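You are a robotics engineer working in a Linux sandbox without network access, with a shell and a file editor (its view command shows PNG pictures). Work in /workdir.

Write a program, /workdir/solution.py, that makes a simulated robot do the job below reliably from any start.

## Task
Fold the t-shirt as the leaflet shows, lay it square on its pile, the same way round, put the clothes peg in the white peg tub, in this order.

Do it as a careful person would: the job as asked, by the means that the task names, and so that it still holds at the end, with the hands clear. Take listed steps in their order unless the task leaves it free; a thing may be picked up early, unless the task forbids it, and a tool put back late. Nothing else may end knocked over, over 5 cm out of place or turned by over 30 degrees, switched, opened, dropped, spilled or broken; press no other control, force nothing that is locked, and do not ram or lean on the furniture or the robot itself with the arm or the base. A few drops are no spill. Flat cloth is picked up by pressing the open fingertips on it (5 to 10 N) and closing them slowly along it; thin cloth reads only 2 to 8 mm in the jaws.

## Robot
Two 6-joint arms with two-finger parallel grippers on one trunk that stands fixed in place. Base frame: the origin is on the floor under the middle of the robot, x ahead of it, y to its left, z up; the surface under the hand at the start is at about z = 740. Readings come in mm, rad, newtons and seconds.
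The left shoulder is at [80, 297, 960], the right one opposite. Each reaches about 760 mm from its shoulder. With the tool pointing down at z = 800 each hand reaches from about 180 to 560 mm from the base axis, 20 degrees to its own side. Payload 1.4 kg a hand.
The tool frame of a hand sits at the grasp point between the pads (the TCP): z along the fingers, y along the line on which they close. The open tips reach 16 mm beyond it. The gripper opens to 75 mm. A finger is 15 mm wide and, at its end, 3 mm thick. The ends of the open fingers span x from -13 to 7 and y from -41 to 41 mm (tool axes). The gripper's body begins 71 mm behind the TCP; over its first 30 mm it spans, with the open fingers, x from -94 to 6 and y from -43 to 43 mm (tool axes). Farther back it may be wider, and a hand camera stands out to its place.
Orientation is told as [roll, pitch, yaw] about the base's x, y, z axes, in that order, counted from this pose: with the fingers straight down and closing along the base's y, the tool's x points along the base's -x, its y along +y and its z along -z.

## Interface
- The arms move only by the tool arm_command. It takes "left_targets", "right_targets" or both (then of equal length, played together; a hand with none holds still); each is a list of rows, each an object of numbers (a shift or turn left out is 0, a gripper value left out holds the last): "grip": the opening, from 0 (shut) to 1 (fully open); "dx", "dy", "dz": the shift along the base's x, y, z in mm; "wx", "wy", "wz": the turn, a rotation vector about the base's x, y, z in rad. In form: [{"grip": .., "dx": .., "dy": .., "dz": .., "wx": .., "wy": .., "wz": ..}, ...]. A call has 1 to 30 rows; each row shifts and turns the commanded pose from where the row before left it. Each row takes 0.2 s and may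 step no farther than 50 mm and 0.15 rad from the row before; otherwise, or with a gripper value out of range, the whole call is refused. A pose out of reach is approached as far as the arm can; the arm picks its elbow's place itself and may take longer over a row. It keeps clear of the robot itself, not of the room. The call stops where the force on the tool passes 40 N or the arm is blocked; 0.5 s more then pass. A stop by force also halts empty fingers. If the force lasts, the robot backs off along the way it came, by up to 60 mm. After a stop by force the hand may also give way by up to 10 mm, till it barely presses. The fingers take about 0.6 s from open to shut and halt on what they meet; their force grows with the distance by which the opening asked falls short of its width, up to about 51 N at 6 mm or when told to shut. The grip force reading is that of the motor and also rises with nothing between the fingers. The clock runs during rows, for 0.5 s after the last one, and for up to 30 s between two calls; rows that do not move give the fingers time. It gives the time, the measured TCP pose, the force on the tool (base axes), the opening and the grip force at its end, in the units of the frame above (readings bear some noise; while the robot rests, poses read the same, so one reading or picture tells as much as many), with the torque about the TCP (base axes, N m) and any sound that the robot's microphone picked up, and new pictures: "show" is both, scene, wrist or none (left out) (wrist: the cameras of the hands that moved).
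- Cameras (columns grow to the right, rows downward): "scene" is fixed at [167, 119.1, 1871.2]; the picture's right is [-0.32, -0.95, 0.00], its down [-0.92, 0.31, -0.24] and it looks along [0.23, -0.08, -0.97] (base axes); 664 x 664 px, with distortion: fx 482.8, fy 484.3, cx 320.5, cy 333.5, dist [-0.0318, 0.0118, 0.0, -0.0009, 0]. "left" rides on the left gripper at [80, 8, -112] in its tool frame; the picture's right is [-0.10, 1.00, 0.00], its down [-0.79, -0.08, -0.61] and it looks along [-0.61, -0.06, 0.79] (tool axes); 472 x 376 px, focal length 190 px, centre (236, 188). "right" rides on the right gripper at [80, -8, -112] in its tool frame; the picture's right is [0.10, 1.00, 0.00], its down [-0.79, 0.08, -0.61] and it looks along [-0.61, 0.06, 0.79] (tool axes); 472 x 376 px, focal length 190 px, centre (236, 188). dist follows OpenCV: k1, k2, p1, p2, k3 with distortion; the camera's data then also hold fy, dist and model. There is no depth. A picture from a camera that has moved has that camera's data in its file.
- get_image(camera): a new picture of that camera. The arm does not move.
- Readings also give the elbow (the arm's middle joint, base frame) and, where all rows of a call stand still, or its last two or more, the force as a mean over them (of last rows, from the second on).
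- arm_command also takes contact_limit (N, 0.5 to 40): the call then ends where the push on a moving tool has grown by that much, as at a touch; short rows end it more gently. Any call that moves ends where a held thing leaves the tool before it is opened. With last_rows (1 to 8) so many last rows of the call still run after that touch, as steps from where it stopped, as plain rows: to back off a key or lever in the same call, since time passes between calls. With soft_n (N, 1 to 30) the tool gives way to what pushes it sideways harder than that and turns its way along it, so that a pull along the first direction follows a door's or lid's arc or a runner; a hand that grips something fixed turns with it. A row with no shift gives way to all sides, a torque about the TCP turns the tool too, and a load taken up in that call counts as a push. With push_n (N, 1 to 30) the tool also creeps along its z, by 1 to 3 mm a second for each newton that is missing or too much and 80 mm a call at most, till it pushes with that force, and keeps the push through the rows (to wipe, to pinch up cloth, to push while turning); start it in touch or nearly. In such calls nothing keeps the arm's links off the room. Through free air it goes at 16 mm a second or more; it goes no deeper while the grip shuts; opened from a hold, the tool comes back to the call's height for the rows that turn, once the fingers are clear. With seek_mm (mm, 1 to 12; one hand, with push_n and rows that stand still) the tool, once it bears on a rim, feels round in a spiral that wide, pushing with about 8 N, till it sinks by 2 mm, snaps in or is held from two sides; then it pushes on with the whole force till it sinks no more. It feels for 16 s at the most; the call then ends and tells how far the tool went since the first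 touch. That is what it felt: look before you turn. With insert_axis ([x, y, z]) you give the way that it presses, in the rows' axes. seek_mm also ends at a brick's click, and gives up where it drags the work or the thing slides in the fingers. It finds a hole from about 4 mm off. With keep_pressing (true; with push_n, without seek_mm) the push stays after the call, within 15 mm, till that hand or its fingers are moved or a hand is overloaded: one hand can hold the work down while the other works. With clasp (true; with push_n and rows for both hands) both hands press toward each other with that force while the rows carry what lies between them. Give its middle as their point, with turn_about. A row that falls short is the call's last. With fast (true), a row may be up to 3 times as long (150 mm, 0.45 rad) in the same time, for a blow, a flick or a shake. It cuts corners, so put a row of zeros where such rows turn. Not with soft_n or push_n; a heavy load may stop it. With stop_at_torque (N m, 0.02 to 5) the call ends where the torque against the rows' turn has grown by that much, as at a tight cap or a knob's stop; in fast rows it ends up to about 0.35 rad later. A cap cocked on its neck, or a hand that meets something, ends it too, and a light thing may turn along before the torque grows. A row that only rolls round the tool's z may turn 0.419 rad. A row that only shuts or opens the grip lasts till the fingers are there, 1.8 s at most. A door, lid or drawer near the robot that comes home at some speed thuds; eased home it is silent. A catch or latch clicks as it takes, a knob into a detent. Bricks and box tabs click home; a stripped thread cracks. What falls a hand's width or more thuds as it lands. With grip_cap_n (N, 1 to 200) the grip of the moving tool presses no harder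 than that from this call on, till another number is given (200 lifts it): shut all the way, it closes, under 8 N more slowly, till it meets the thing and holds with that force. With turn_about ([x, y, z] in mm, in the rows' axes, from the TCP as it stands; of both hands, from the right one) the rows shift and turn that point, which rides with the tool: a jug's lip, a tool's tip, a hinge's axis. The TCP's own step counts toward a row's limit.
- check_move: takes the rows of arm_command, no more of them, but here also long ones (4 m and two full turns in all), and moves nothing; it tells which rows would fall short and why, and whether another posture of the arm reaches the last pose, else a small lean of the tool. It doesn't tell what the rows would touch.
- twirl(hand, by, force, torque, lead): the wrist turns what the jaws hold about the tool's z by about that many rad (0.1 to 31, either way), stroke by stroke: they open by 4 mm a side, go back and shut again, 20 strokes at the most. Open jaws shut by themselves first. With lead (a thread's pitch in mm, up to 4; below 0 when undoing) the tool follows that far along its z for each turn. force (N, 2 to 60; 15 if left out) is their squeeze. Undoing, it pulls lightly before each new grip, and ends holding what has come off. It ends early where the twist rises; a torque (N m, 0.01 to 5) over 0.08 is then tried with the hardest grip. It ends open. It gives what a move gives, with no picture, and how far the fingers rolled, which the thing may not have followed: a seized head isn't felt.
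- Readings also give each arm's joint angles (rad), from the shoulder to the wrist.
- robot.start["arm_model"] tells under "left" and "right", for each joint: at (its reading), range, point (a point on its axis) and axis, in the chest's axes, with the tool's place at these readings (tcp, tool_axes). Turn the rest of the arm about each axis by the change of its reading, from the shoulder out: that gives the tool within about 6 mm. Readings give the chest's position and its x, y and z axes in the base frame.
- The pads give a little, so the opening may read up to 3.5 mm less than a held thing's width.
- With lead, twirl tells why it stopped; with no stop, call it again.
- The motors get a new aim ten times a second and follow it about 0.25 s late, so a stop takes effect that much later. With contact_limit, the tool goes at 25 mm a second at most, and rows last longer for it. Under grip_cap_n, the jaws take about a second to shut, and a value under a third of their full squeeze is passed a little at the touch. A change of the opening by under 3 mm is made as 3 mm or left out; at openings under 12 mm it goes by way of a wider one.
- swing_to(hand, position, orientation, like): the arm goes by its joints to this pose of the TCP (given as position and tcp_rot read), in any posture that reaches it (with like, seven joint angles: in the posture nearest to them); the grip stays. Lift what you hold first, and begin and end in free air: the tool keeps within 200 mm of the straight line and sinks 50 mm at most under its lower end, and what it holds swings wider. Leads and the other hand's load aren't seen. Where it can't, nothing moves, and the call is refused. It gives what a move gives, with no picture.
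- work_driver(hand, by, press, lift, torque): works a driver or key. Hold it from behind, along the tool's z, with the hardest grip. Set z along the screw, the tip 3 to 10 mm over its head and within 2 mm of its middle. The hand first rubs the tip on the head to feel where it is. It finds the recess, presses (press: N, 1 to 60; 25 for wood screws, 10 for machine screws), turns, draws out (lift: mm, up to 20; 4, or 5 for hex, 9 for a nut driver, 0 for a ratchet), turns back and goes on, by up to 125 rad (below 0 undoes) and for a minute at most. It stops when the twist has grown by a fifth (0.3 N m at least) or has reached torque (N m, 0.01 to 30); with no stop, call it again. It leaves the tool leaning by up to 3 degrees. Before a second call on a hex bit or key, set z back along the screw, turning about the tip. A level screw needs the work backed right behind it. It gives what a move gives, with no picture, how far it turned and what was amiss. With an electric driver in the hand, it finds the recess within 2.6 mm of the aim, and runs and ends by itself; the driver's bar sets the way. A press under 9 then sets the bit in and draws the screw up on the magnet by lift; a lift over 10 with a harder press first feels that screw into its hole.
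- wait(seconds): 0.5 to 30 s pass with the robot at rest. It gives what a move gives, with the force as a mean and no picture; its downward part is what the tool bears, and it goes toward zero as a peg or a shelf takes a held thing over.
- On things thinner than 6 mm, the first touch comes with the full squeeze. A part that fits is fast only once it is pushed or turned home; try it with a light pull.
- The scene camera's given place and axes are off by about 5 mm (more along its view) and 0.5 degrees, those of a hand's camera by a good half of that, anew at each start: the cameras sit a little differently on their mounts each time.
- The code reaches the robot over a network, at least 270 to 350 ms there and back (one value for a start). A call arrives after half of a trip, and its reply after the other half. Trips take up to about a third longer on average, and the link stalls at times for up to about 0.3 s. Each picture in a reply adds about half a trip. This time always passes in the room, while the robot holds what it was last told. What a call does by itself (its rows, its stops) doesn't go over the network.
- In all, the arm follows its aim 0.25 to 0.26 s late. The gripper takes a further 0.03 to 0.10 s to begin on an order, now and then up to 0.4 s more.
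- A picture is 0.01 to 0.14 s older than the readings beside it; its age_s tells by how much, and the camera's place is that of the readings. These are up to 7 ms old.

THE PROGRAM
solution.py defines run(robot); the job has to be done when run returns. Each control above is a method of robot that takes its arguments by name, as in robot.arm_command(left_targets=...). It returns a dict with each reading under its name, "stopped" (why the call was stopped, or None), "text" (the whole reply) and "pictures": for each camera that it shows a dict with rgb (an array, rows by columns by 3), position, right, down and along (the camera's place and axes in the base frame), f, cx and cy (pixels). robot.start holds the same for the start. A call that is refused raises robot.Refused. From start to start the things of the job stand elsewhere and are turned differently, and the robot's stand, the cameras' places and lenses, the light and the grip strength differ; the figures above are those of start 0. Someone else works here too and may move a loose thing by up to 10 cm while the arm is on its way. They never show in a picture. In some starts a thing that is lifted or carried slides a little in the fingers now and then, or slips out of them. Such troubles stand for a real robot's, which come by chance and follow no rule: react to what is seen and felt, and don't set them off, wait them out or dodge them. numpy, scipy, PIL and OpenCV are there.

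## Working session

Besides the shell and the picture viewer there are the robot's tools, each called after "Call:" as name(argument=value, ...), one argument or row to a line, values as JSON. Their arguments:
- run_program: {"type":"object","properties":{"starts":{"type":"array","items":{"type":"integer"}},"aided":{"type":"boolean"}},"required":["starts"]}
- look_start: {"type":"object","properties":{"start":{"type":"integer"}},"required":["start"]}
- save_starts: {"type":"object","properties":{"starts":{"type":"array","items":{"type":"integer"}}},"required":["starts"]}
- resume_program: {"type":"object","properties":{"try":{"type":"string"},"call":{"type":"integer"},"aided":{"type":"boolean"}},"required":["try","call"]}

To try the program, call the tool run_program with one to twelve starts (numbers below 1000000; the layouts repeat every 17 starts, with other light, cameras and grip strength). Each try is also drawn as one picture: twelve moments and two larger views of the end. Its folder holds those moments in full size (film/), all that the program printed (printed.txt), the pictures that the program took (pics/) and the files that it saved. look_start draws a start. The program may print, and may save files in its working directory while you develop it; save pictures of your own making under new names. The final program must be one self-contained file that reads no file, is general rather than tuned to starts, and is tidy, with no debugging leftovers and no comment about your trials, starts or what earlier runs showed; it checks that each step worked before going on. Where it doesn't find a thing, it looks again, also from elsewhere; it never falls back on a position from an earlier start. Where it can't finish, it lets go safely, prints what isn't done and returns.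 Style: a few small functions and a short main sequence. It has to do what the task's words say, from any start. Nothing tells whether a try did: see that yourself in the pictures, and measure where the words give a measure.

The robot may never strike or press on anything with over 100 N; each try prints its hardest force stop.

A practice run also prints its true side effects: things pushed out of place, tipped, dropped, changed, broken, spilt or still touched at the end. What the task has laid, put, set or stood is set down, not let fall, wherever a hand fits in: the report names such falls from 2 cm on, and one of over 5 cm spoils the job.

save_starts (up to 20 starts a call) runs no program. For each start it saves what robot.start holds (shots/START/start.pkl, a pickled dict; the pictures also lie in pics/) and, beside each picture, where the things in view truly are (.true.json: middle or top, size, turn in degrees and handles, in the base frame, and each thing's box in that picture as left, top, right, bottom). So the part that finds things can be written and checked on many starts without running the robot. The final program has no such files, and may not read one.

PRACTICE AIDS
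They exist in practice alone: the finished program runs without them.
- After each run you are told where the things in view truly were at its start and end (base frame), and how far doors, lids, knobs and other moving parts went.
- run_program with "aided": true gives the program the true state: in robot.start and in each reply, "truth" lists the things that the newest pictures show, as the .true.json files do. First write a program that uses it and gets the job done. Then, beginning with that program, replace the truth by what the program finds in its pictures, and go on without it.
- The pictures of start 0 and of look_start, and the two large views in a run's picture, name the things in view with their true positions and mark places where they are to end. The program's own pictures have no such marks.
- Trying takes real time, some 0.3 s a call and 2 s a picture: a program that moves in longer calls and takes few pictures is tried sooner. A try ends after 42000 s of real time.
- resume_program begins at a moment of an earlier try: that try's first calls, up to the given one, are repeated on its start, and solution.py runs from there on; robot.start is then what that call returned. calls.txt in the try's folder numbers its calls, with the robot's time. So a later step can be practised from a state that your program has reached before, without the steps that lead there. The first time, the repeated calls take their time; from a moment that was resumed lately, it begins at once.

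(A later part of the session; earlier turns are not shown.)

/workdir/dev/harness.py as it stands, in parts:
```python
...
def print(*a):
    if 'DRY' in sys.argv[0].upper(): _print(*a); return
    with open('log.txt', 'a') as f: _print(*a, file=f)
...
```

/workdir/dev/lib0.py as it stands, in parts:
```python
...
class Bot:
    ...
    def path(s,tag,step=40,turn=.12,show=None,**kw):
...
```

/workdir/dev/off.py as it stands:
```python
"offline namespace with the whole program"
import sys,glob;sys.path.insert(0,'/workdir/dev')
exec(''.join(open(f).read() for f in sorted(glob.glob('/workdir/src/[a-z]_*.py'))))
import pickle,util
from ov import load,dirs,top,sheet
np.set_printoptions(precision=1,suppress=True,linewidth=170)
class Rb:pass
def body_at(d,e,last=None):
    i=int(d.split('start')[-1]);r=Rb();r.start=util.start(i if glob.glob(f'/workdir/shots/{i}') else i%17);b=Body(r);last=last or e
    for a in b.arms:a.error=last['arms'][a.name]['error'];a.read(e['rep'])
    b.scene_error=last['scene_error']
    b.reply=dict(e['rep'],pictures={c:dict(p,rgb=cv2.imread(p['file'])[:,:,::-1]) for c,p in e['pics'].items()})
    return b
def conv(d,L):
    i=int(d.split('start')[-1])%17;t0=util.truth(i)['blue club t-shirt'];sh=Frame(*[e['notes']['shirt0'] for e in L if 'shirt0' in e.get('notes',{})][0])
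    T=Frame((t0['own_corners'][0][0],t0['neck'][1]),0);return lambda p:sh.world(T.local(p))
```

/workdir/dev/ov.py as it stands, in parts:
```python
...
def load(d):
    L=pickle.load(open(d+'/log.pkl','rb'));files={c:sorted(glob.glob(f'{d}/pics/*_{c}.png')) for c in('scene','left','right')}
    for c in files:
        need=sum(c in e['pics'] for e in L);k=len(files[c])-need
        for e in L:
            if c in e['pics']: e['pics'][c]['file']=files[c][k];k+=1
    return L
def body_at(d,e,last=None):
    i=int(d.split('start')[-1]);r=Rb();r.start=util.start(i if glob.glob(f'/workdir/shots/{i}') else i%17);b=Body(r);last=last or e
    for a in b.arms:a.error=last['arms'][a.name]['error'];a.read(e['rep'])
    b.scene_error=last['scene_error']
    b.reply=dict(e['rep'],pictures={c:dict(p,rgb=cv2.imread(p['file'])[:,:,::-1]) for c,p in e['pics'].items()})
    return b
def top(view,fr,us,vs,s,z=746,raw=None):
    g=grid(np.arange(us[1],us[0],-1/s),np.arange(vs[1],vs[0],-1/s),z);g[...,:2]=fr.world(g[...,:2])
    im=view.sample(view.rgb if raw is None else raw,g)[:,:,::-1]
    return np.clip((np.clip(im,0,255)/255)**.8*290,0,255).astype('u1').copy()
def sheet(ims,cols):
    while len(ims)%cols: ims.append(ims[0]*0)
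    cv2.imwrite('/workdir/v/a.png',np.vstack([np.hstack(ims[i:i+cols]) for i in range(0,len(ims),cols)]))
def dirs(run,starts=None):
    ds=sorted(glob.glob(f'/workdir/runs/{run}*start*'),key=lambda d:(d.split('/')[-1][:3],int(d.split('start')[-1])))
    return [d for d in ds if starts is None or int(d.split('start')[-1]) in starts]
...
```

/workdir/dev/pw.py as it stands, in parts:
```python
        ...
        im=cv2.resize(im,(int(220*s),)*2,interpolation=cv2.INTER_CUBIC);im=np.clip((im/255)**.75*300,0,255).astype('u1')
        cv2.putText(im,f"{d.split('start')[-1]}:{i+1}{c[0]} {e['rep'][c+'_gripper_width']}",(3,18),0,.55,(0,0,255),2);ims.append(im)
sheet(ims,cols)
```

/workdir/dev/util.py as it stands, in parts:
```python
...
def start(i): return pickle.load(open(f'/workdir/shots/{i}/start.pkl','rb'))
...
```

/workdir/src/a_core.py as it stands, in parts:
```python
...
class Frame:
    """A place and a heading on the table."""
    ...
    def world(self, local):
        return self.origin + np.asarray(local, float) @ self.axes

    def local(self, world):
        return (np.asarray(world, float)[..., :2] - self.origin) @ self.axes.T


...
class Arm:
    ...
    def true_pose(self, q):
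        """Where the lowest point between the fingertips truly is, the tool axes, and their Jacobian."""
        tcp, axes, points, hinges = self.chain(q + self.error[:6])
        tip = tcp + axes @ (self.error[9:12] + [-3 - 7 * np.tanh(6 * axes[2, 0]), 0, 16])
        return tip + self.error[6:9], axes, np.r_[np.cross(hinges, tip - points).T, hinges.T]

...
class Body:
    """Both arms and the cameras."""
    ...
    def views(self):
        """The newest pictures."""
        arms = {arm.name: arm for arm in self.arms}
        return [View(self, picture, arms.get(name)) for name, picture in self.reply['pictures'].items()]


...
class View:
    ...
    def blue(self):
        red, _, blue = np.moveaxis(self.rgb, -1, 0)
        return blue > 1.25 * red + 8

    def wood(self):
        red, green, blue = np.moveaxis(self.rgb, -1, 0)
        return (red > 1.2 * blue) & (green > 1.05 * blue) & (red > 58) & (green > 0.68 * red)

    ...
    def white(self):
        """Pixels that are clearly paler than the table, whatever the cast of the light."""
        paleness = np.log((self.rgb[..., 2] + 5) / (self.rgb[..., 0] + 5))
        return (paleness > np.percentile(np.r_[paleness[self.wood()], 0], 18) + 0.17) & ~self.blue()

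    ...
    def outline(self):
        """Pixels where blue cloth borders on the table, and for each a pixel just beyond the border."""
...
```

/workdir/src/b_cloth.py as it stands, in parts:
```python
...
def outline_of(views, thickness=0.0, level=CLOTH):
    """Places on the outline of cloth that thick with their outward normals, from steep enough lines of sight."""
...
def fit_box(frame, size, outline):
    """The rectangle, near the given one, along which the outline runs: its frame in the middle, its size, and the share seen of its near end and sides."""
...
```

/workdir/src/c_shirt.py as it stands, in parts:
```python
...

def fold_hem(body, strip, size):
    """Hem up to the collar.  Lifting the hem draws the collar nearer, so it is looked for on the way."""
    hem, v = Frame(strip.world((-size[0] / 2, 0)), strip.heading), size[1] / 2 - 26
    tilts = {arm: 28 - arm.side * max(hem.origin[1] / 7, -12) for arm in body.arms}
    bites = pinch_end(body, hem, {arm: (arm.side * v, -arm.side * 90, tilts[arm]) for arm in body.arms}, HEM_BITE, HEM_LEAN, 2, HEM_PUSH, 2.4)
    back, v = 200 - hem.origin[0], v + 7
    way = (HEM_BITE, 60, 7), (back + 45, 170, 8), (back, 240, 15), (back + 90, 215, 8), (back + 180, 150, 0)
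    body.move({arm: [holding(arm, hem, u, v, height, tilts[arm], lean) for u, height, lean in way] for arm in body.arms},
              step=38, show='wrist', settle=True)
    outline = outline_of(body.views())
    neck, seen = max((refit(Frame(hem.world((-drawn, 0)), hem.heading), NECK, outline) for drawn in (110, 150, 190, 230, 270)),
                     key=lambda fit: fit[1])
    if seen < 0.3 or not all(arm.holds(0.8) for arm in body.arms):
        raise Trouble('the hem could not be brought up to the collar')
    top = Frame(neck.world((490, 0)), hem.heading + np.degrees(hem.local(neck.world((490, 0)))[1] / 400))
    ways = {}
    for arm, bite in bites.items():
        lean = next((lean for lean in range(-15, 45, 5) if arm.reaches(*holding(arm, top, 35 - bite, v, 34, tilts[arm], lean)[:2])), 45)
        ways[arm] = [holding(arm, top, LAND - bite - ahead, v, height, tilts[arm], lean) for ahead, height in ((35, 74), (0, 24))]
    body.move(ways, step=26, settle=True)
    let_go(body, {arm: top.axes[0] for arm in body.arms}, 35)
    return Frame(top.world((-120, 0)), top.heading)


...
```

View /workdir/v/a.png

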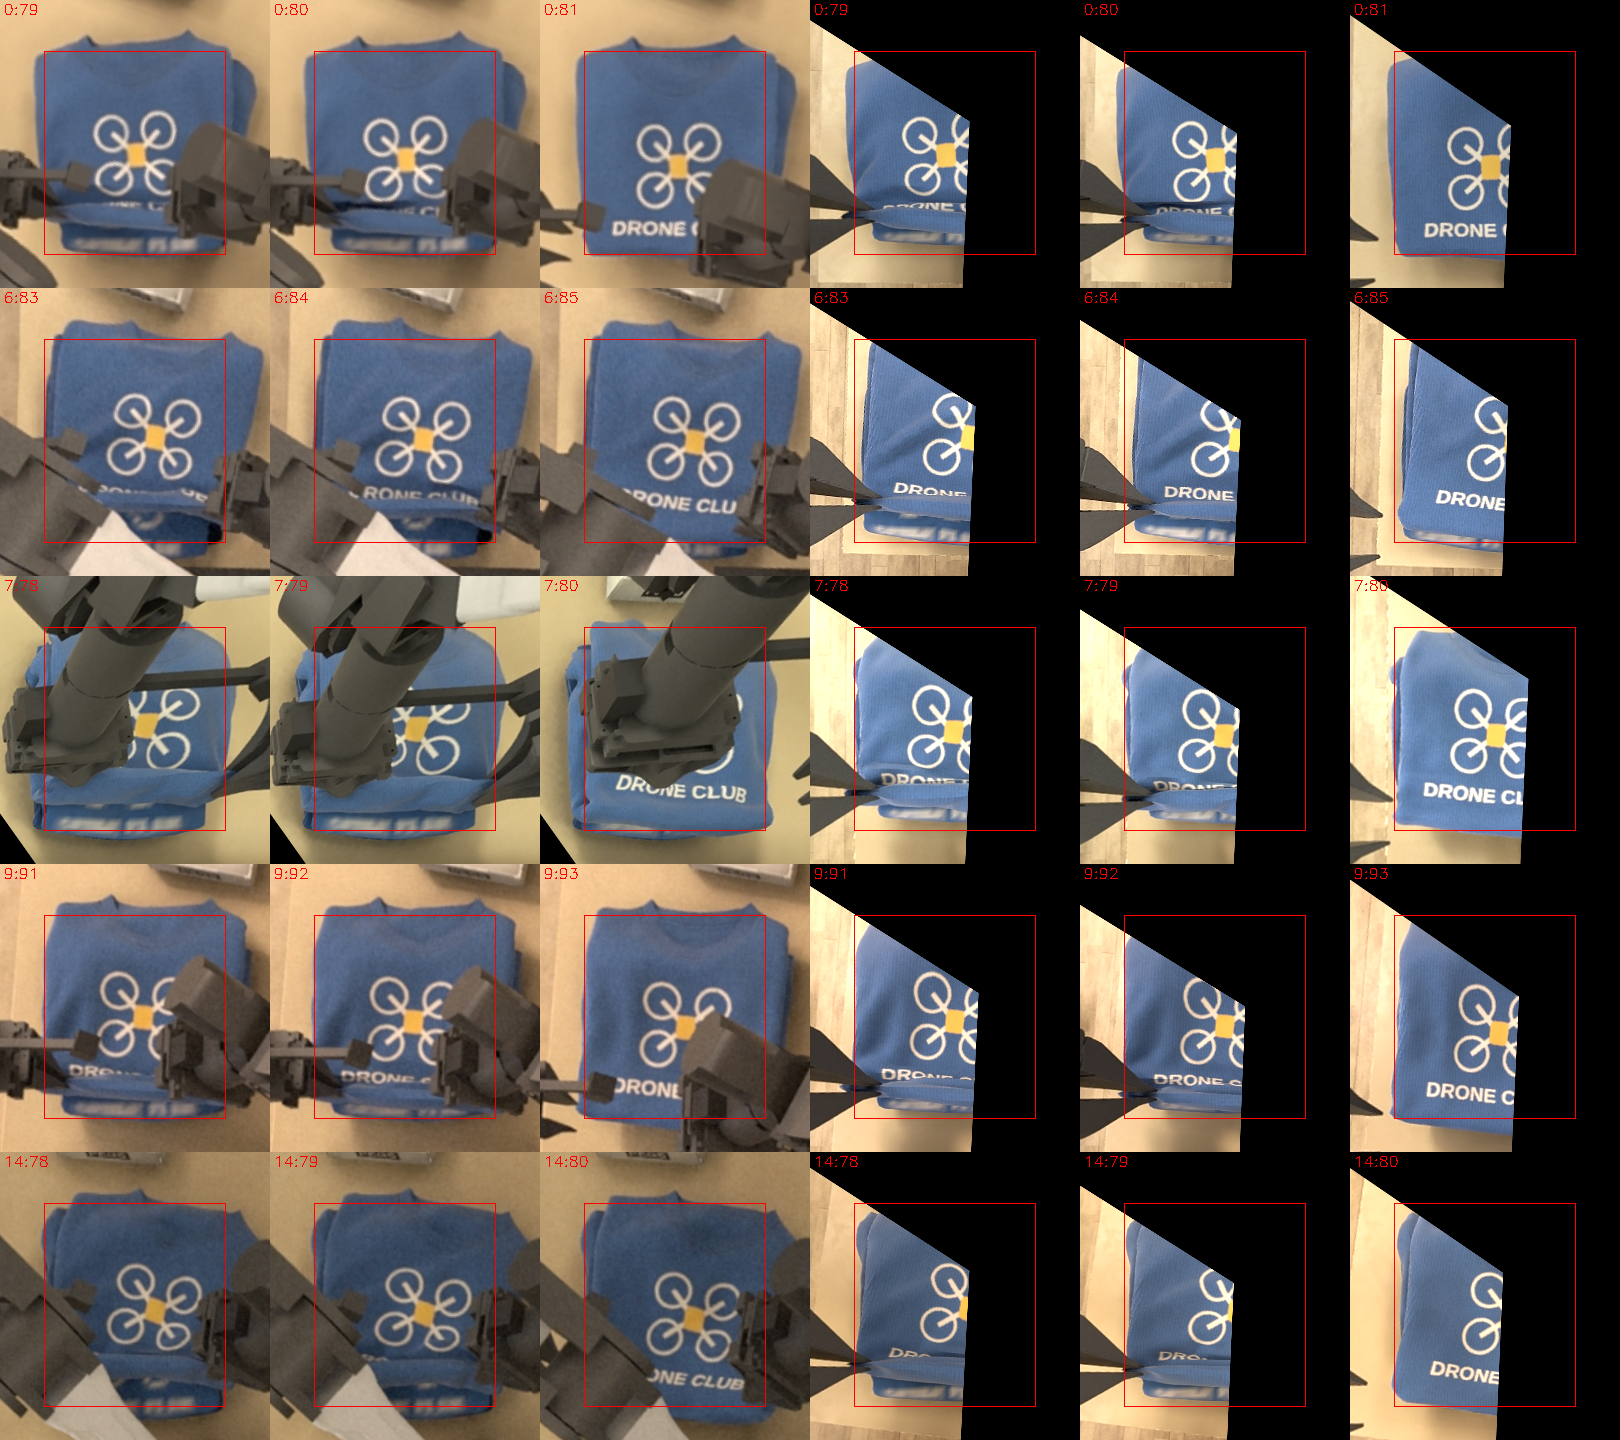

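```bash
cd /workdir && cat > /tmp/t3.py <<'E'
import sys;sys.path.insert(0,'/workdir/dev')
from off import *
from scipy.optimize import minimize
s=util.start(0);m=s['arm_model']['right']
for k in('at','range','point','axis'):print(k,np.array(m[k]).round(2).tolist())
print(m['tcp'])
r=Rb();r.start=s;b=Body(r);a=b.right
for z in 1000,960,900,850,800:
  out=[]
  for bend in .7,.58,.5,.4,.3,.2,0.1,0:
    def f(x):
        q=np.array([0,x[0],bend,x[1],x[2],0]);t=a.true_pose(q)[0];return -np.linalg.norm(t[:2]-a.base)+.2*(t[2]-z)**2
    o=minimize(f,[1.2,0,1.57]);out.append((bend,round(-o.fun),*o.x[:2].round(2).tolist()))
  print(z,out)
for st in 6,14,0:
    d=f'runs/016_start{st}';L=load(d)
    for e in [e for e in L if e['who']=='lead'][1:]:
        A=e['arms']['right'];print(st,np.round(e['rep']['right_joint angles'],2).tolist(),A['tip'],round(np.linalg.norm(A['tip'][:2]-a.base)),A['goal'][0],e['rep']['right_contact_force'],[ (t['centre'],t['yaw']) for t in e['rep'].get('truth',[]) if 'folded' in t['name']])
E
python /tmp/t3.py; cat dev/harness.py | head -120; cat dev/x6.py
```

```text
at [-0.46, 0.11, 0.0, 1.6, 1.44, 1.58, -0.45]
range [[-2.58, 3.02], [-1.54, 2.06], [0.0, 0.0], [0.03, 3.05], [-1.54, 1.54], [0.03, 3.11], [-2.06, 2.06]]
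point [[60.0, -300.0, -40.9], [77.9, -308.9, 0.0], [77.9, -308.9, 0.0], [103.8, -321.8, 262.4], [328.4, -433.9, 287.6], [362.9, -451.1, 213.1], [327.0, -433.6, 178.3]]
axis [[0.0, 0.0, 1.0], [0.45, 0.89, 0.0], [0.0, 0.0, 0.0], [0.45, 0.89, 0.0], [0.45, 0.89, 0.0], [-0.89, 0.45, 0.01], [-0.02, -0.0, -1.0]]
[280.9, -433.6, 48.1]
1000 [(0.7, 782, 1.29, -0.66), (0.58, 788, 1.35, -0.6), (0.5, 792, 1.39, -0.56), (0.4, 794, 1.44, -0.51), (0.3, 796, 1.49, -0.46), (0.2, 796, 1.54, -0.4), (0.1, 795, 1.59, -0.35), (0, 792, 1.64, -0.3)]
960 [(0.7, 783, 1.35, -0.66), (0.58, 790, 1.4, -0.6), (0.5, 793, 1.44, -0.56), (0.4, 795, 1.49, -0.51), (0.3, 797, 1.54, -0.46), (0.2, 797, 1.59, -0.4), (0.1, 796, 1.64, -0.35), (0, 793, 1.69, -0.3)]
900 [(0.7, 781, 1.42, -0.66), (0.58, 787, 1.48, -0.6), (0.5, 790, 1.52, -0.56), (0.4, 793, 1.57, -0.51), (0.3, 794, 1.62, -0.46), (0.2, 795, 1.67, -0.4), (0.1, 793, 1.72, -0.35), (0, 791, 1.77, -0.3)]
850 [(0.7, 775, 1.49, -0.66), (0.58, 782, 1.55, -0.6), (0.5, 785, 1.59, -0.56), (0.4, 787, 1.63, -0.51), (0.3, 789, 1.68, -0.46), (0.2, 789, 1.73, -0.4), (0.1, 788, 1.78, -0.35), (0, 785, 1.83, -0.3)]
800 [(0.7, 766, 1.56, -0.66), (0.58, 773, 1.61, -0.6), (0.5, 776, 1.65, -0.56), (0.4, 779, 1.7, -0.51), (0.3, 780, 1.75, -0.46), (0.2, 780, 1.8, -0.4), (0.1, 779, 1.85, -0.35), (0, 777, 1.9, -0.3)]
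6 [1.12, 1.3, 0.0, 0.66, -0.46, 1.57, -1.76] [ 429.5  378.1 1018.3] 772 [ 434.   377.3 1021.1] [-7.2, -13.6, 1.7] [([309.0, 500.0, 771.0], -88.0), ([319.0, 494.0, 750.0], -90.0)]
6 [1.31, 1.25, 0.0, 0.78, -0.02, 1.53, -0.33] [252.6 398.  833.1] 724 [250.1 397.1 832.5] [0.0, 3.7, 1.9] [([309.0, 500.0, 771.0], -88.0), ([319.0, 494.0, 750.0], -90.0)]
6 [1.29, 1.28, 0.0, 0.83, -0.15, 1.41, 0.0] [233.5 405.9 816. ] 727 [234.3 405.1 810. ] [-0.2, -1.7, 3.2] [([300.0, 504.0, 771.0], -92.0), ([318.0, 494.0, 750.0], -90.0)]
6 [1.28, 1.31, 0.0, 0.83, -0.2, 1.37, 0.11] [228.9 407.8 804.3] 728 [227.3 404.9 796. ] [-1.6, -0.8, 3.9] [([300.0, 504.0, 771.0], -92.0), ([318.0, 494.0, 750.0], -90.0)]
14 [1.1, 1.31, 0.0, 0.63, -0.54, 1.57, -1.74] [ 450.5  367.8 1008.7] 774 [ 459.   361.2 1018.8] [-8.0, -13.5, 1.0] [([333.0, 454.0, 771.0], -81.0), ([347.0, 455.0, 750.0], -84.0)]
14 [1.23, 1.14, 0.0, 0.83, 0.15, 1.35, -0.39] [278.1 349.2 837.4] 685 [277.9 347.5 831.9] [-0.7, 0.6, 2.5] [([333.0, 454.0, 771.0], -81.0), ([347.0, 455.0, 750.0], -84.0)]
14 [1.19, 1.24, 0.0, 0.71, 0.21, 1.16, -0.18] [261.8 349.7 812. ] 680 [262.2 348.7 810. ] [-6.6, -14.7, 0.7] [([333.0, 454.0, 771.0], -81.0), ([347.0, 455.0, 750.0], -84.0)]
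14 [1.18, 1.25, 0.0, 0.74, 0.13, 1.1, -0.1] [257.9 352.8 805. ] 682 [255.3 347.8 796. ] [-0.9, 0.2, 3.0] [([333.0, 454.0, 771.0], -81.0), ([347.0, 455.0, 750.0], -84.0)]
0 [1.12, 1.1, 0.0, 0.77, -0.14, 1.8, -1.31] [ 450.4  324.6 1017.4] 737 [ 455.1  321.4 1019.8] [-6.3, -15.0, -1.9] [([339.0, 411.0, 771.0], -88.0), ([350.0, 405.0, 750.0], -90.0)]
0 [1.2, 1.13, 0.0, 0.79, 0.42, 1.35, -0.25] [271.4 319.  835.4] 654 [269.3 318.  832.2] [-0.6, -0.7, 2.0] [([339.0, 411.0, 771.0], -88.0), ([350.0, 405.0, 750.0], -90.0)]
0 [1.18, 1.2, 0.0, 0.72, 0.45, 1.2, -0.11] [255.5 320.6 815.5] 651 [253.3 317.7 810. ] [-4.1, -8.0, 0.3] [([339.0, 411.0, 771.0], -88.0), ([350.0, 405.0, 750.0], -90.0)]
0 [1.17, 1.22, 0.0, 0.75, 0.4, 1.14, -0.07] [249.3 321.4 805.1] 650 [246.3 317.5 796. ] [0.0, 0.5, 3.8] [([339.0, 411.0, 771.0], -88.0), ([350.0, 405.0, 750.0], -90.0)]


# ================================================================ DEV HARNESS
import pickle, time, sys
np.set_printoptions(precision=1, suppress=True, linewidth=170)
LOG = []
_print = print
def print(*a):
    if 'DRY' in sys.argv[0].upper(): _print(*a); return
    with open('log.txt', 'a') as f: _print(*a, file=f)
_move = Body.move
def _logged(self, ways, step=36.0, show='none', settle=False, **options):
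    who = getattr(_logged, 'who', None) or sys._getframe(1).f_code.co_name
    ok = _move(self, ways, step, show, settle, **options)
    r = self.reply
    LOG.append(dict(who=who, ok=ok, t=r['t'], T=time.time(), moved=[a.name for a in ways],
                    arms={a.name: dict(q=a.q, order=a.order, aim=a.aim, lag=a.lag, slack=a.slack, tip=a.tip, axes=a.axes, goal=tuple(a.goal), error=a.error) for a in self.arms},
                    scene_error=self.scene_error, rep={k: v for k, v in r.items() if k != 'pictures'},
                    pics={c: {k: v for k, v in p.items() if k != 'rgb'} for c, p in r['pictures'].items()}))
    for a in ways:
        print(f"{len(LOG):3d} {who[:9]:9s} t={r['t']:.1f} T={time.time()%1e5:.0f} {a.name[0]} tip", a.tip, 'miss', a.tip - a.goal.tip, 'F', r[a.name + '_contact_force'], 'w', a.width, a.squeeze, '' if ok else 'NOT OK')
    odd = [l for l in r['text'].split('\n') if any(w in l for w in ('stopped', 'reach', 'leant', 'sound', 'struck', 'thud'))]
    if odd: print('    !!', ' | '.join(odd)[:400])
    pickle.dump(LOG, open('log.pkl', 'wb'))
    return ok
Body.move = _logged
def note(k, v):
    LOG[-1].setdefault('notes', {})[k] = v; pickle.dump(LOG, open('log.pkl', 'wb'))
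def true_shirt(reply):
    return ([t for t in reply.get('truth', []) if 'club' in t['name']] or [t for e in LOG[::-1] for t in e['rep'].get('truth', []) if 'club' in t['name']] or [None])[0]
def which(robot):
    p = np.array(robot.start['pictures']['scene']['position'])
    return min(CAMS, key=lambda k: np.abs(CAMS[k] - p).sum())
def stage(body, frame, u0, u1, w=104):
    if type(body.robot).__name__ == 'Fake':
        body.robot.paint([frame.world([(u0, -w), (u1, -w), (u1, w), (u0, w)])])
        true_shirt(body.robot.start)['neck'] = list(frame.world((u1, 0)))
def run(robot):
    n = which(robot); print('variant', n)
    global PEG_TRIES, pinch_end, HANDOVER
    PEG_TRIES = 5
    body = Body(robot); shirt = survey(body)
    def no_pinch(body, end, corners, bite, lean, *a):
        body.travel({arm: Goal(at(end.world((50, 1.3 * v)), TABLE + 150), hand_axes(end.heading + heading, tilt)) for arm, (v, heading, tilt) in corners.items()})
        body.move({arm: [Goal(at(end.world((bite, v)), TABLE + 40), hand_axes(end.heading + heading, tilt, lean), 0.0)] for arm, (v, heading, tilt) in corners.items()}, show='both')
        return {arm: bite for arm in corners}
    pinch_end = no_pinch
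    holds = Arm.holds; Arm.holds = lambda self, least: least < 1 or holds(self, least)
    try:
        pile, pile_size, printed = find_pile(body)
        y = np.clip(0, shirt.origin[1] - 45, shirt.origin[1] + 35)
        WATCH.update({'lead', 'let_go'})
        lay_on_pile(body, Frame((395, y), -18 + y / 8), np.array([235., 210]), pile)
        for e in LOG[-6:]: print('   q', e['who'], [np.degrees(e['arms'][h]['q']).round() for h in ('left', 'right')])
        WATCH.clear()
        put_aside(body, body.right)
    except Trouble as t:
        print('not done', t); finish(body)
    try: stow_peg(body)
    except Trouble as t: print('not done', t)
    finish(body)
```

```bash
cd /workdir && cat > dev/hp.py <<'E'
"hp.py RUN starts cols scale: wrist pictures of the hem pinches (before and after), cropped round the tips"
import sys;sys.path.insert(0,'/workdir/dev')
from ov import *
run,starts,cols,s=sys.argv[1],eval(sys.argv[2]),int(sys.argv[3]),float(sys.argv[4]);ims=[]
for d in dirs(run,starts):
  L=load(d);k1=[k for k,e in enumerate(L) if e['who']=='fold_hem'][0]
  for c in 'left','right':
    for i,e in [(i,e) for i,e in enumerate(L[:k1+1]) if e['who'] in('pinch_end','fold_hem') and c in e['pics'] and c in e['moved']]:
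        im=cv2.imread(e['pics'][c]['file'])[50:230,146:326][::-1,::-1]
        im=cv2.resize(im,(int(220*s),)*2,interpolation=cv2.INTER_CUBIC);im=np.clip((im/255)**.7*310,0,255).astype('u1')
        cv2.putText(im,f"{d.split('start')[-1]}:{i+1}{c[0]} {e['rep'][c+'_gripper_width']}",(3,18),0,.55,(0,0,255),2);ims.append(im)
sheet(ims,cols)
E
python dev/hp.py 016 "[0,1,2,3,4,6,9,12]" 8 0.92
```

```text
(no output)
```

View /workdir/v/a.png

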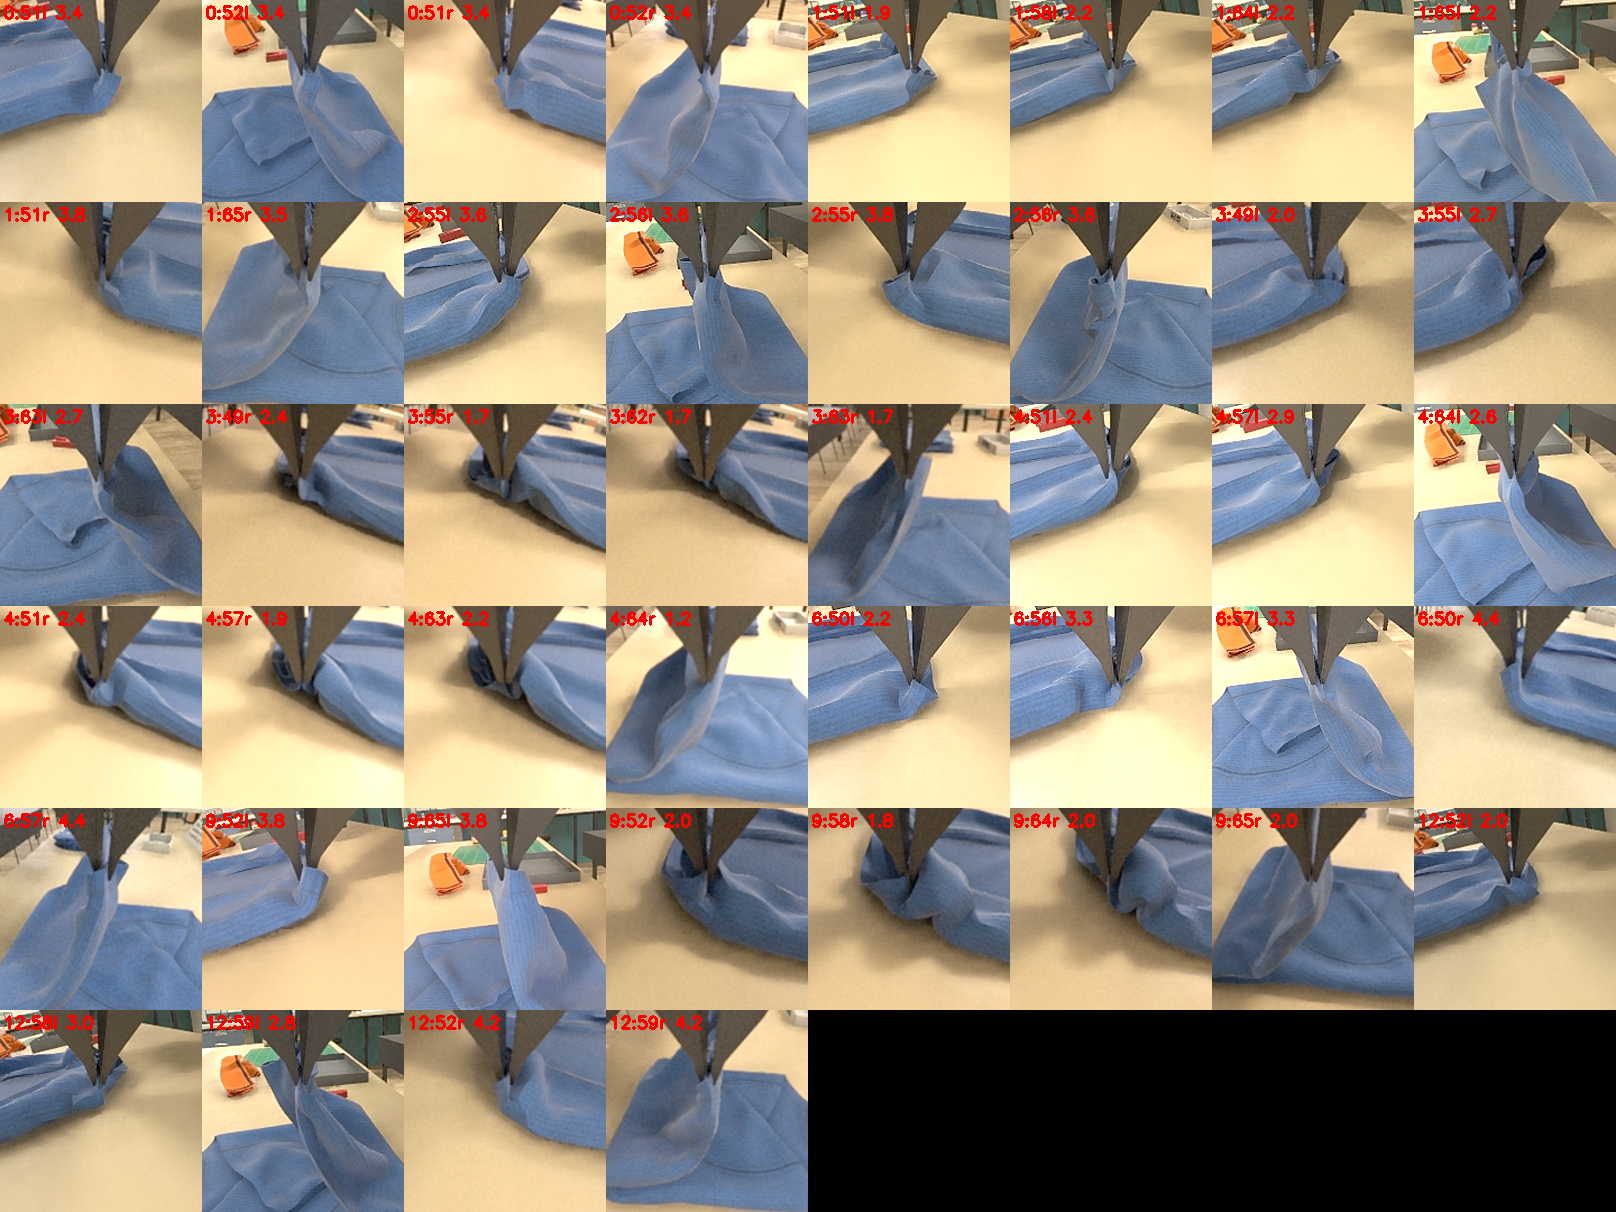

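```bash
cd /workdir && cat > dev/hq.py <<'E'
"hq.py RUN starts cols scale: hem from above before the pinch, with the fingers' landing places"
import sys;sys.path.insert(0,'/workdir/dev')
from ov import *
run,starts,cols,s=sys.argv[1],eval(sys.argv[2]),int(sys.argv[3]),float(sys.argv[4]);ims=[]
for d in dirs(run,starts):
  L=load(d);k=[k for k,e in enumerate(L) if 'strip' in e.get('notes',{})][-1];o,h,size=L[k]['notes']['strip'];hem=Frame(Frame(o,h).world((-size[0]/2,0)),h)
  vs={v.arm.name:v for v in body_at(d,L[k-1]).views()};a,b=(top(vs[c],hem,(-25,75),(-125,125),s,z=745) for c in('left','right'))
  w=a.shape[1]//2;im=np.clip((np.hstack([a[:,:w],b[:,w:]]).astype(float)-20)*1.45,0,255).astype('u1')
  j=[j for j in range(k,len(L)) if L[j]['who']=='pinch'][0];txt=d.split('start')[-1]
  px=lambda p:(int((125-p[1])*s),int((75-p[0])*s))
  for c in 'left','right':
    p=hem.local(L[j-1]['arms'][c]['tip']);o=L[j-1]['rep'][c+'_gripper_width']/2
    for q in -o,o: cv2.line(im,px(p+[q,-7]),px(p+[q,7]),(0,0,255),2)
    cv2.circle(im,px(hem.local(L[j]['arms'][c]['tip'])),3,(0,255,255),-1);txt+=' %.1f'%L[j+1]['rep'][c+'_gripper_width']
  cv2.putText(im,txt,(int(90*s),18),0,.6,(0,0,255),2);ims.append(im)
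sheet(ims,cols)
E
python dev/hq.py 016 None 3 2.1
```

```text
(no output)
```

View /workdir/v/a.png

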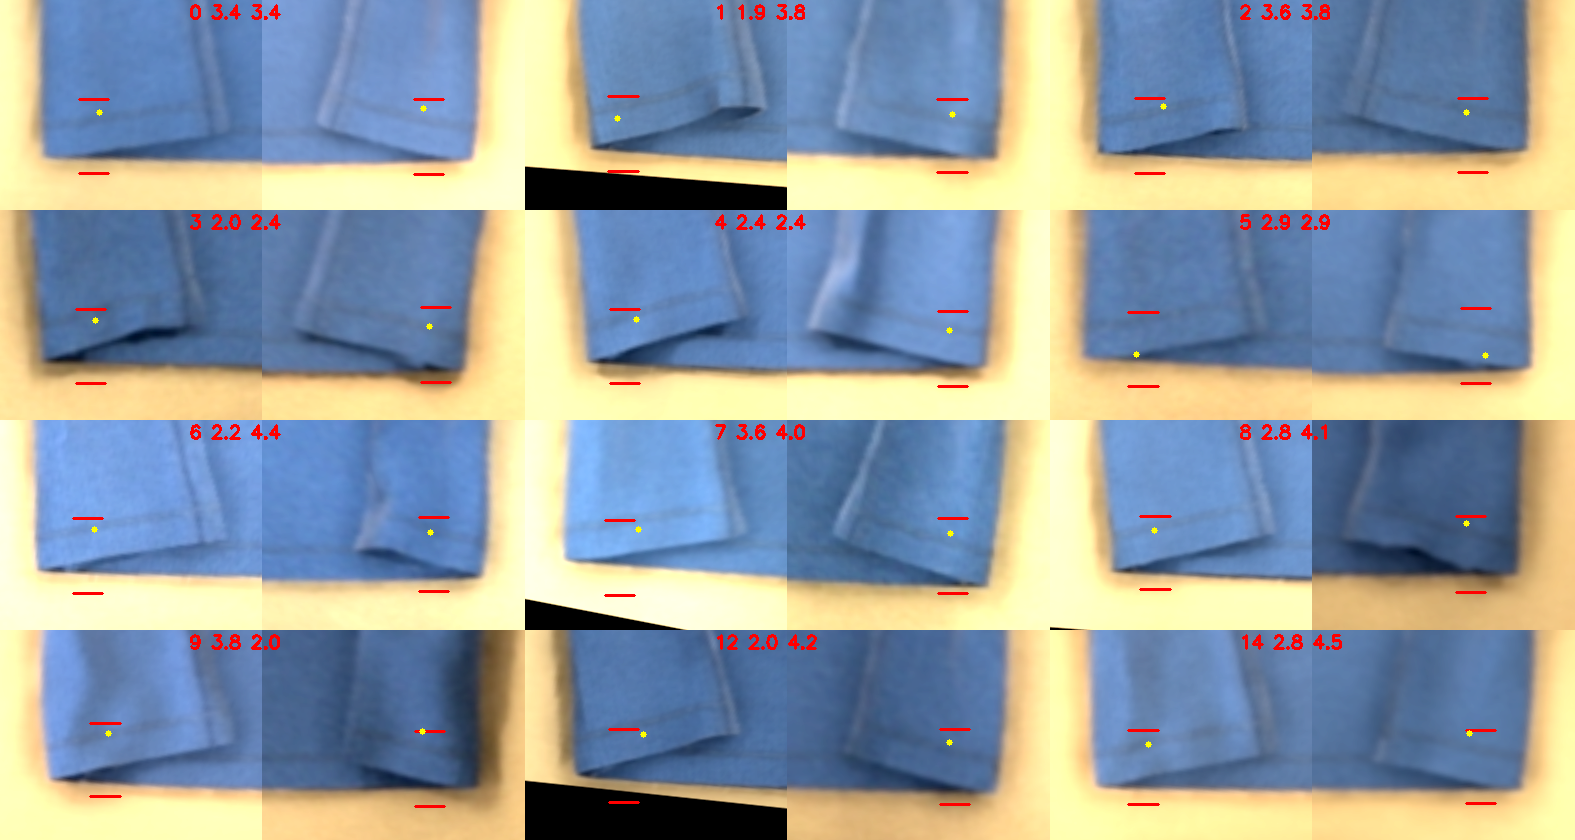

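```bash
cd /workdir && cat > /tmp/t4.py <<'E'
import sys;sys.path.insert(0,'/workdir/dev')
from off import *
d='runs/016_start3';L=load(d);views=[];ims=[];fr=Frame((402,43),-7)
for i in 65,66,67,68:
    vs=body_at(d,L[i]).views();views+=vs
    o=outline_of(views,18);f,size,seen=fit_box(fr,(240,208),o);print(f.origin,f.heading,size,seen)
    if i in(66,67): ims+=[top(v,fr,(-170,170),(-170,170),1.2,z=752) for v in vs]
for p in fr.local(o[0]): cv2.circle(ims[0],(int((170-p[1])*1.2),int((170-p[0])*1.2)),1,(0,0,255),-1)
sheet(ims,4)
E
python /tmp/t4.py
```

```text
[400.2  39.5] -3.849267755125029 [227.6 221. ] 0.375
[403.   39.2] -2.713323230319194 [229.5 221.5] 0.375
[401.1  39.7] -3.1833244699407 [229.8 218.8] 0.375
[401.5  39.6] -3.0657382779595177 [230.6 219. ] 0.375
```

View /workdir/v/a.png

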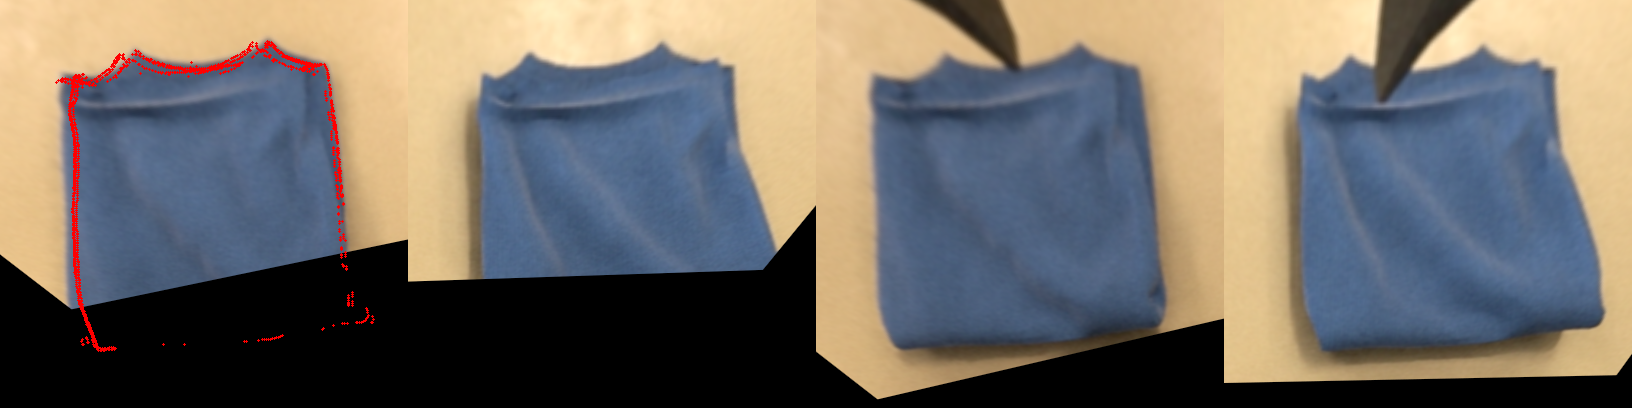

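```bash
cd /workdir && cat > /tmp/t4.py <<'E'
import sys;sys.path.insert(0,'/workdir/dev')
from off import *
d='runs/016_start3';L=load(d);ims=[];ms=[]
for i in 65,67:
    for v in body_at(d,L[i]).views():
        im=v.rgb[:,:,::-1].astype('u1').copy();m=np.uint8(np.dstack([v.blue(),v.wood(),v.white()])*255)
        for p in v.outline()[0]: im[int(p[1]),int(p[0])]=0,0,255
        ims.append(im[:260,40:430]);ms.append(m[:260,40:430])
sheet(ims+ms,4)
E
python /tmp/t4.py; cat dev/util.py dev/build.py dev/dr.sh; ls shots | tr '\n' ' '
```

```text
import pickle,json,glob,numpy as np,cv2
from scipy.spatial.transform import Rotation as Rot
np.set_printoptions(precision=1,suppress=True,linewidth=160)
def start(i): return pickle.load(open(f'/workdir/shots/{i}/start.pkl','rb'))
def loadpic(path):
    p=json.load(open(path[:-4]+'.json'))
    for k in ('position','right','down','along'): p[k]=np.array(p[k],float)
    p['rgb']=cv2.imread(path)[:,:,::-1].copy()
    return p
def K(p): return np.array([[p['f'],0,p['cx']],[0,p.get('fy',p['f']),p['cy']],[0,0,1.]])
def Rm(p): return np.array([p['right'],p['down'],p['along']],float)
def ray(p,uv):
    uv=np.asarray(uv,float).reshape(-1,1,2)
    n=cv2.undistortPoints(uv,K(p),np.array(p.get('dist',np.zeros(5)),float)).reshape(-1,2)
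    return np.c_[n,np.ones(len(n))]@Rm(p)
def onplane(p,uv,z):
    d=ray(p,uv); o=np.array(p['position'])
    return o+d*((z-o[2])/d[:,2])[:,None]
def proj(p,X):
    c=(np.asarray(X,float)-p['position'])@Rm(p).T
    z=np.where(c[...,2]>1,c[...,2],np.nan)
    x,y=c[...,0]/z,c[...,1]/z
    k1,k2,p1,p2,k3=p.get('dist',np.zeros(5))
    r2=x*x+y*y; g=1+r2*(k1+r2*(k2+r2*k3))
    xd=x*g+2*p1*x*y+p2*(r2+2*x*x); yd=y*g+p1*(r2+2*y*y)+2*p2*x*y
    return np.stack([p['f']*xd+p['cx'],p.get('fy',p['f'])*yd+p['cy']],-1)
def ortho(p,z=742,x=(100,800),y=(-500,650),s=1.0,grid=True):
    xs=np.arange(x[1],x[0],-1/s); ys=np.arange(y[1],y[0],-1/s)
    X,Y=np.meshgrid(xs,ys,indexing='ij')
    uv=np.nan_to_num(proj(p,np.stack([X,Y,X*0+z],-1)),nan=-10).astype('f4')
    im=cv2.remap(p['rgb'][:,:,::-1].copy(),uv[...,0],uv[...,1],cv2.INTER_CUBIC)
    if grid:
        ov=im.copy()
        for gx in range(int(np.ceil(x[0]/50))*50,int(x[1]),50):
            r=int((x[1]-gx)*s); cv2.line(ov,(0,r),(im.shape[1],r),(255,255,255),1)
            if gx%100==0: cv2.putText(im,str(gx),(0,r),0,.4,(0,255,255),1);cv2.putText(ov,str(gx),(0,r),0,.4,(0,255,255),1)
        for gy in range(int(np.ceil(y[0]/50))*50,int(y[1]),50):
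            c=int((y[1]-gy)*s); cv2.line(ov,(c,0),(c,im.shape[0]),(255,255,255),1)
            if gy%100==0: cv2.putText(im,str(gy),(c,12),0,.4,(0,255,255),1);cv2.putText(ov,str(gy),(c,12),0,.4,(0,255,255),1)
        im=cv2.addWeighted(im,.8,ov,.2,0)
    return im
def tri(obs):
    A=np.zeros((3,3));b=np.zeros(3)
    for p,uv in obs:
        d=ray(p,uv)[0];d/=np.linalg.norm(d);M=np.eye(3)-np.outer(d,d);A+=M;b+=M@p['position']
    return np.linalg.solve(A,b)
def truth(i):
    th={}
    for f in sorted(glob.glob(f'/workdir/shots/{i}/pics/*.true.json')):
        for t in json.load(open(f))['things']:
            n=t['name']
            if 'folded' in n: n='pile' if t['centre'][2]>760 else 'pile0'
            th[n]=t
    return th
"build.py [experiment] : writes solution.py from src (+ harness + experiment)"
import sys,glob,pickle,os
s=''.join(open(f).read() for f in sorted(glob.glob('/workdir/src/[a-z]_*.py')))
if len(sys.argv)>1:
    s+=open('/workdir/dev/harness.py').read()
    cams={int(os.path.basename(d)):[round(float(x),1) for x in pickle.load(open(d+'/start.pkl','rb'))['pictures']['scene']['position']] for d in glob.glob('/workdir/shots/*')}
    s+=f'CAMS = {{k: np.array(v) for k, v in {cams}.items()}}\n'+''.join(open(f'/workdir/dev/{a}.py').read() for a in sys.argv[1:])
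open('/workdir/solution.py','w').write(s)
#!/bin/bash
python /workdir/dev/dry.py "$@" 2>&1 | awk '/==|!!!|short|   q|REFUSED|Error|Trace|pack|strip|File|not done/{print;next} {split($0,a,"miss \\[");split(a[2],b,"]");n=split(b[1],c," ");m=0;for(i=1;i<=n;i++){v=c[i]<0?-c[i]:c[i];if(v>m)m=v}; if(m>6&&$2!="pinch"&&$2!="scoop"&&$2!="shove")print}' | cut -c1-170
0 1 10 11 12 13 14 15 16 2 3 4 5 6 7 8 9 
```

View /workdir/v/a.png

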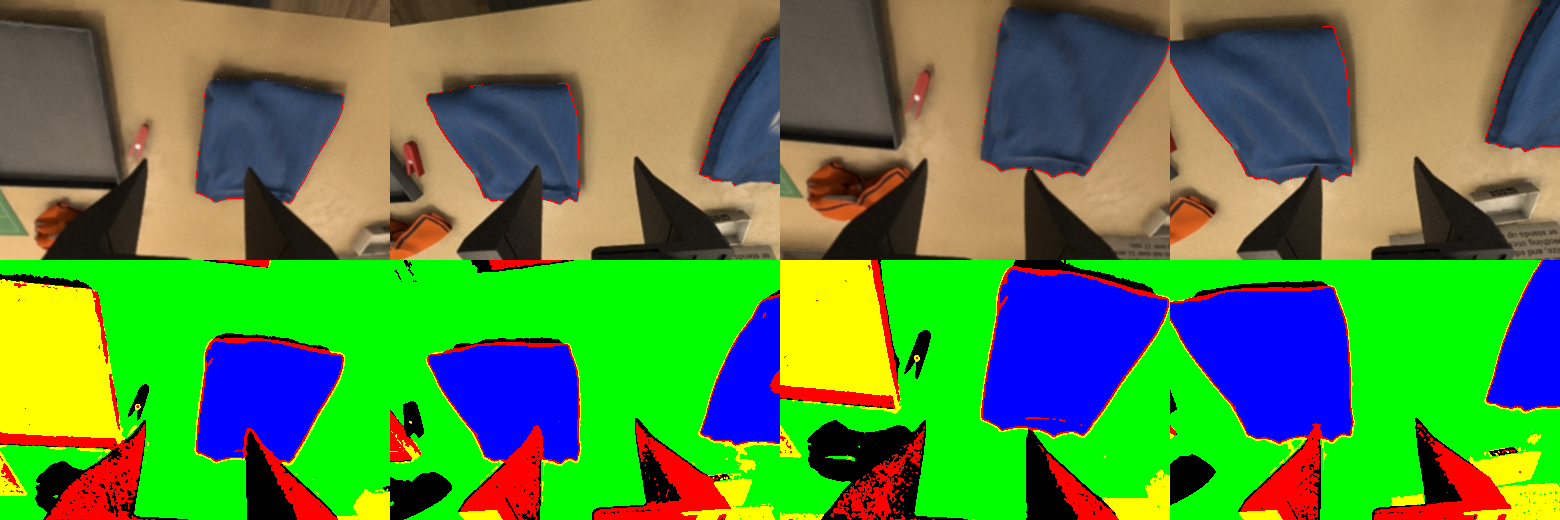

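```bash
cd /workdir && cat > /tmp/t5.py <<'E'
import sys,glob,pickle,numpy as np
rows=[]
for d in sorted(glob.glob('/workdir/runs/0[01]*_start*')):
    try: L=pickle.load(open(d+'/log.pkl','rb'))
    except Exception: continue
    S=[k for k,e in enumerate(L) if 'strip' in e.get('notes',{})]
    if not S: continue
    K=[k for k,e in enumerate(L) if k>S[0] and e['who']=='pinch' and len(e['moved'])==2]
    if not K: continue
    k=K[0];e=L[k]
    for c in 'left','right':
        a=e['arms'][c];y=a['axes'][:,1];y=y*np.sign(y[0]);z=a['axes'][:,2]
        if abs(y[0])<.8: continue
        g=a['goal'][1][:,1];g=g*np.sign(g[0])
        h=L[k-1]['arms'][c]['axes'][:,1];h=h*np.sign(h[0])
        rows.append((round(np.degrees(np.arcsin(g[2]))),round(L[k-1]['rep'][c+'_gripper_width']),d.split('/')[-1],c[0],round(np.degrees(np.arcsin(h[2])),1),round(np.degrees(np.arcsin(y[2])),1),round(np.degrees(np.arccos(-z[2]))),L[k+1]['rep'][c+'_gripper_width'] if c in L[k+1]['moved'] else 0,round(a['tip'][2]),round(a['tip'][0])))
import collections
G=collections.defaultdict(list)
for r in rows: G[r[:2]].append(r)
for k in sorted(G): print(k,' '.join(f"{r[2][1:3]}{r[3]}:{r[7]}({r[5]:.0f})" for r in G[k]))
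E
python /tmp/t5.py
```

```text
(3, 33) 12l:3.2(3)
(3, 34) 12r:2.5(2)
(3, 37) 12l:3.9(3) 12r:3.9(2)
(6, 28) 12l:3.2(6)
(6, 29) 12r:4.2(5) 12l:0.0(6) 12r:4.4(5)
(6, 32) 12l:3.4(5)
(6, 33) 12l:3.0(5) 12r:4.9(5) 12l:0.0(4) 12r:3.2(6) 12l:4.0(5) 12r:2.9(5) 12r:4.8(6) 12l:1.5(6) 12r:2.8(4) 14l:0.0(6) 14r:3.2(6) 14l:1.3(6) 14r:3.4(6) 14l:2.2(6) 14r:2.9(6)
(6, 37) 12l:2.0(6) 12r:3.1(5) 12l:3.1(5) 12r:3.2(6)
(7, 33) 14l:4.2(6) 14r:3.4(6) 14l:4.2(6) 14r:3.4(5) 14l:1.8(7) 14r:4.6(6) 14l:1.4(7) 14r:3.1(5) 14l:1.7(6) 14r:1.9(6) 14l:3.6(6) 14l:2.2(6) 14r:3.3(6) 14r:1.8(5) 14l:2.2(6) 14r:2.8(6)
(7, 34) 14r:2.7(7) 14l:4.0(6)
(8, 36) 16l:2.9(8) 16r:2.9(8)
(9, 33) 12l:3.2(8) 12r:4.6(8)
(9, 35) 16l:3.4(8) 16r:3.4(8) 16r:3.8(7) 16l:2.0(9) 16l:2.8(8) 16r:4.5(8) 16r:3.8(8) 16l:2.0(8) 16l:2.4(8) 16l:2.8(8) 16l:3.8(9)
(9, 36) 16l:1.9(8) 16r:4.2(7) 16l:3.6(9) 16r:2.4(8) 16r:2.4(7) 16l:2.2(8) 16r:4.4(8) 16l:3.6(9) 16r:4.0(7) 16r:4.1(8) 16r:2.0(8)
```

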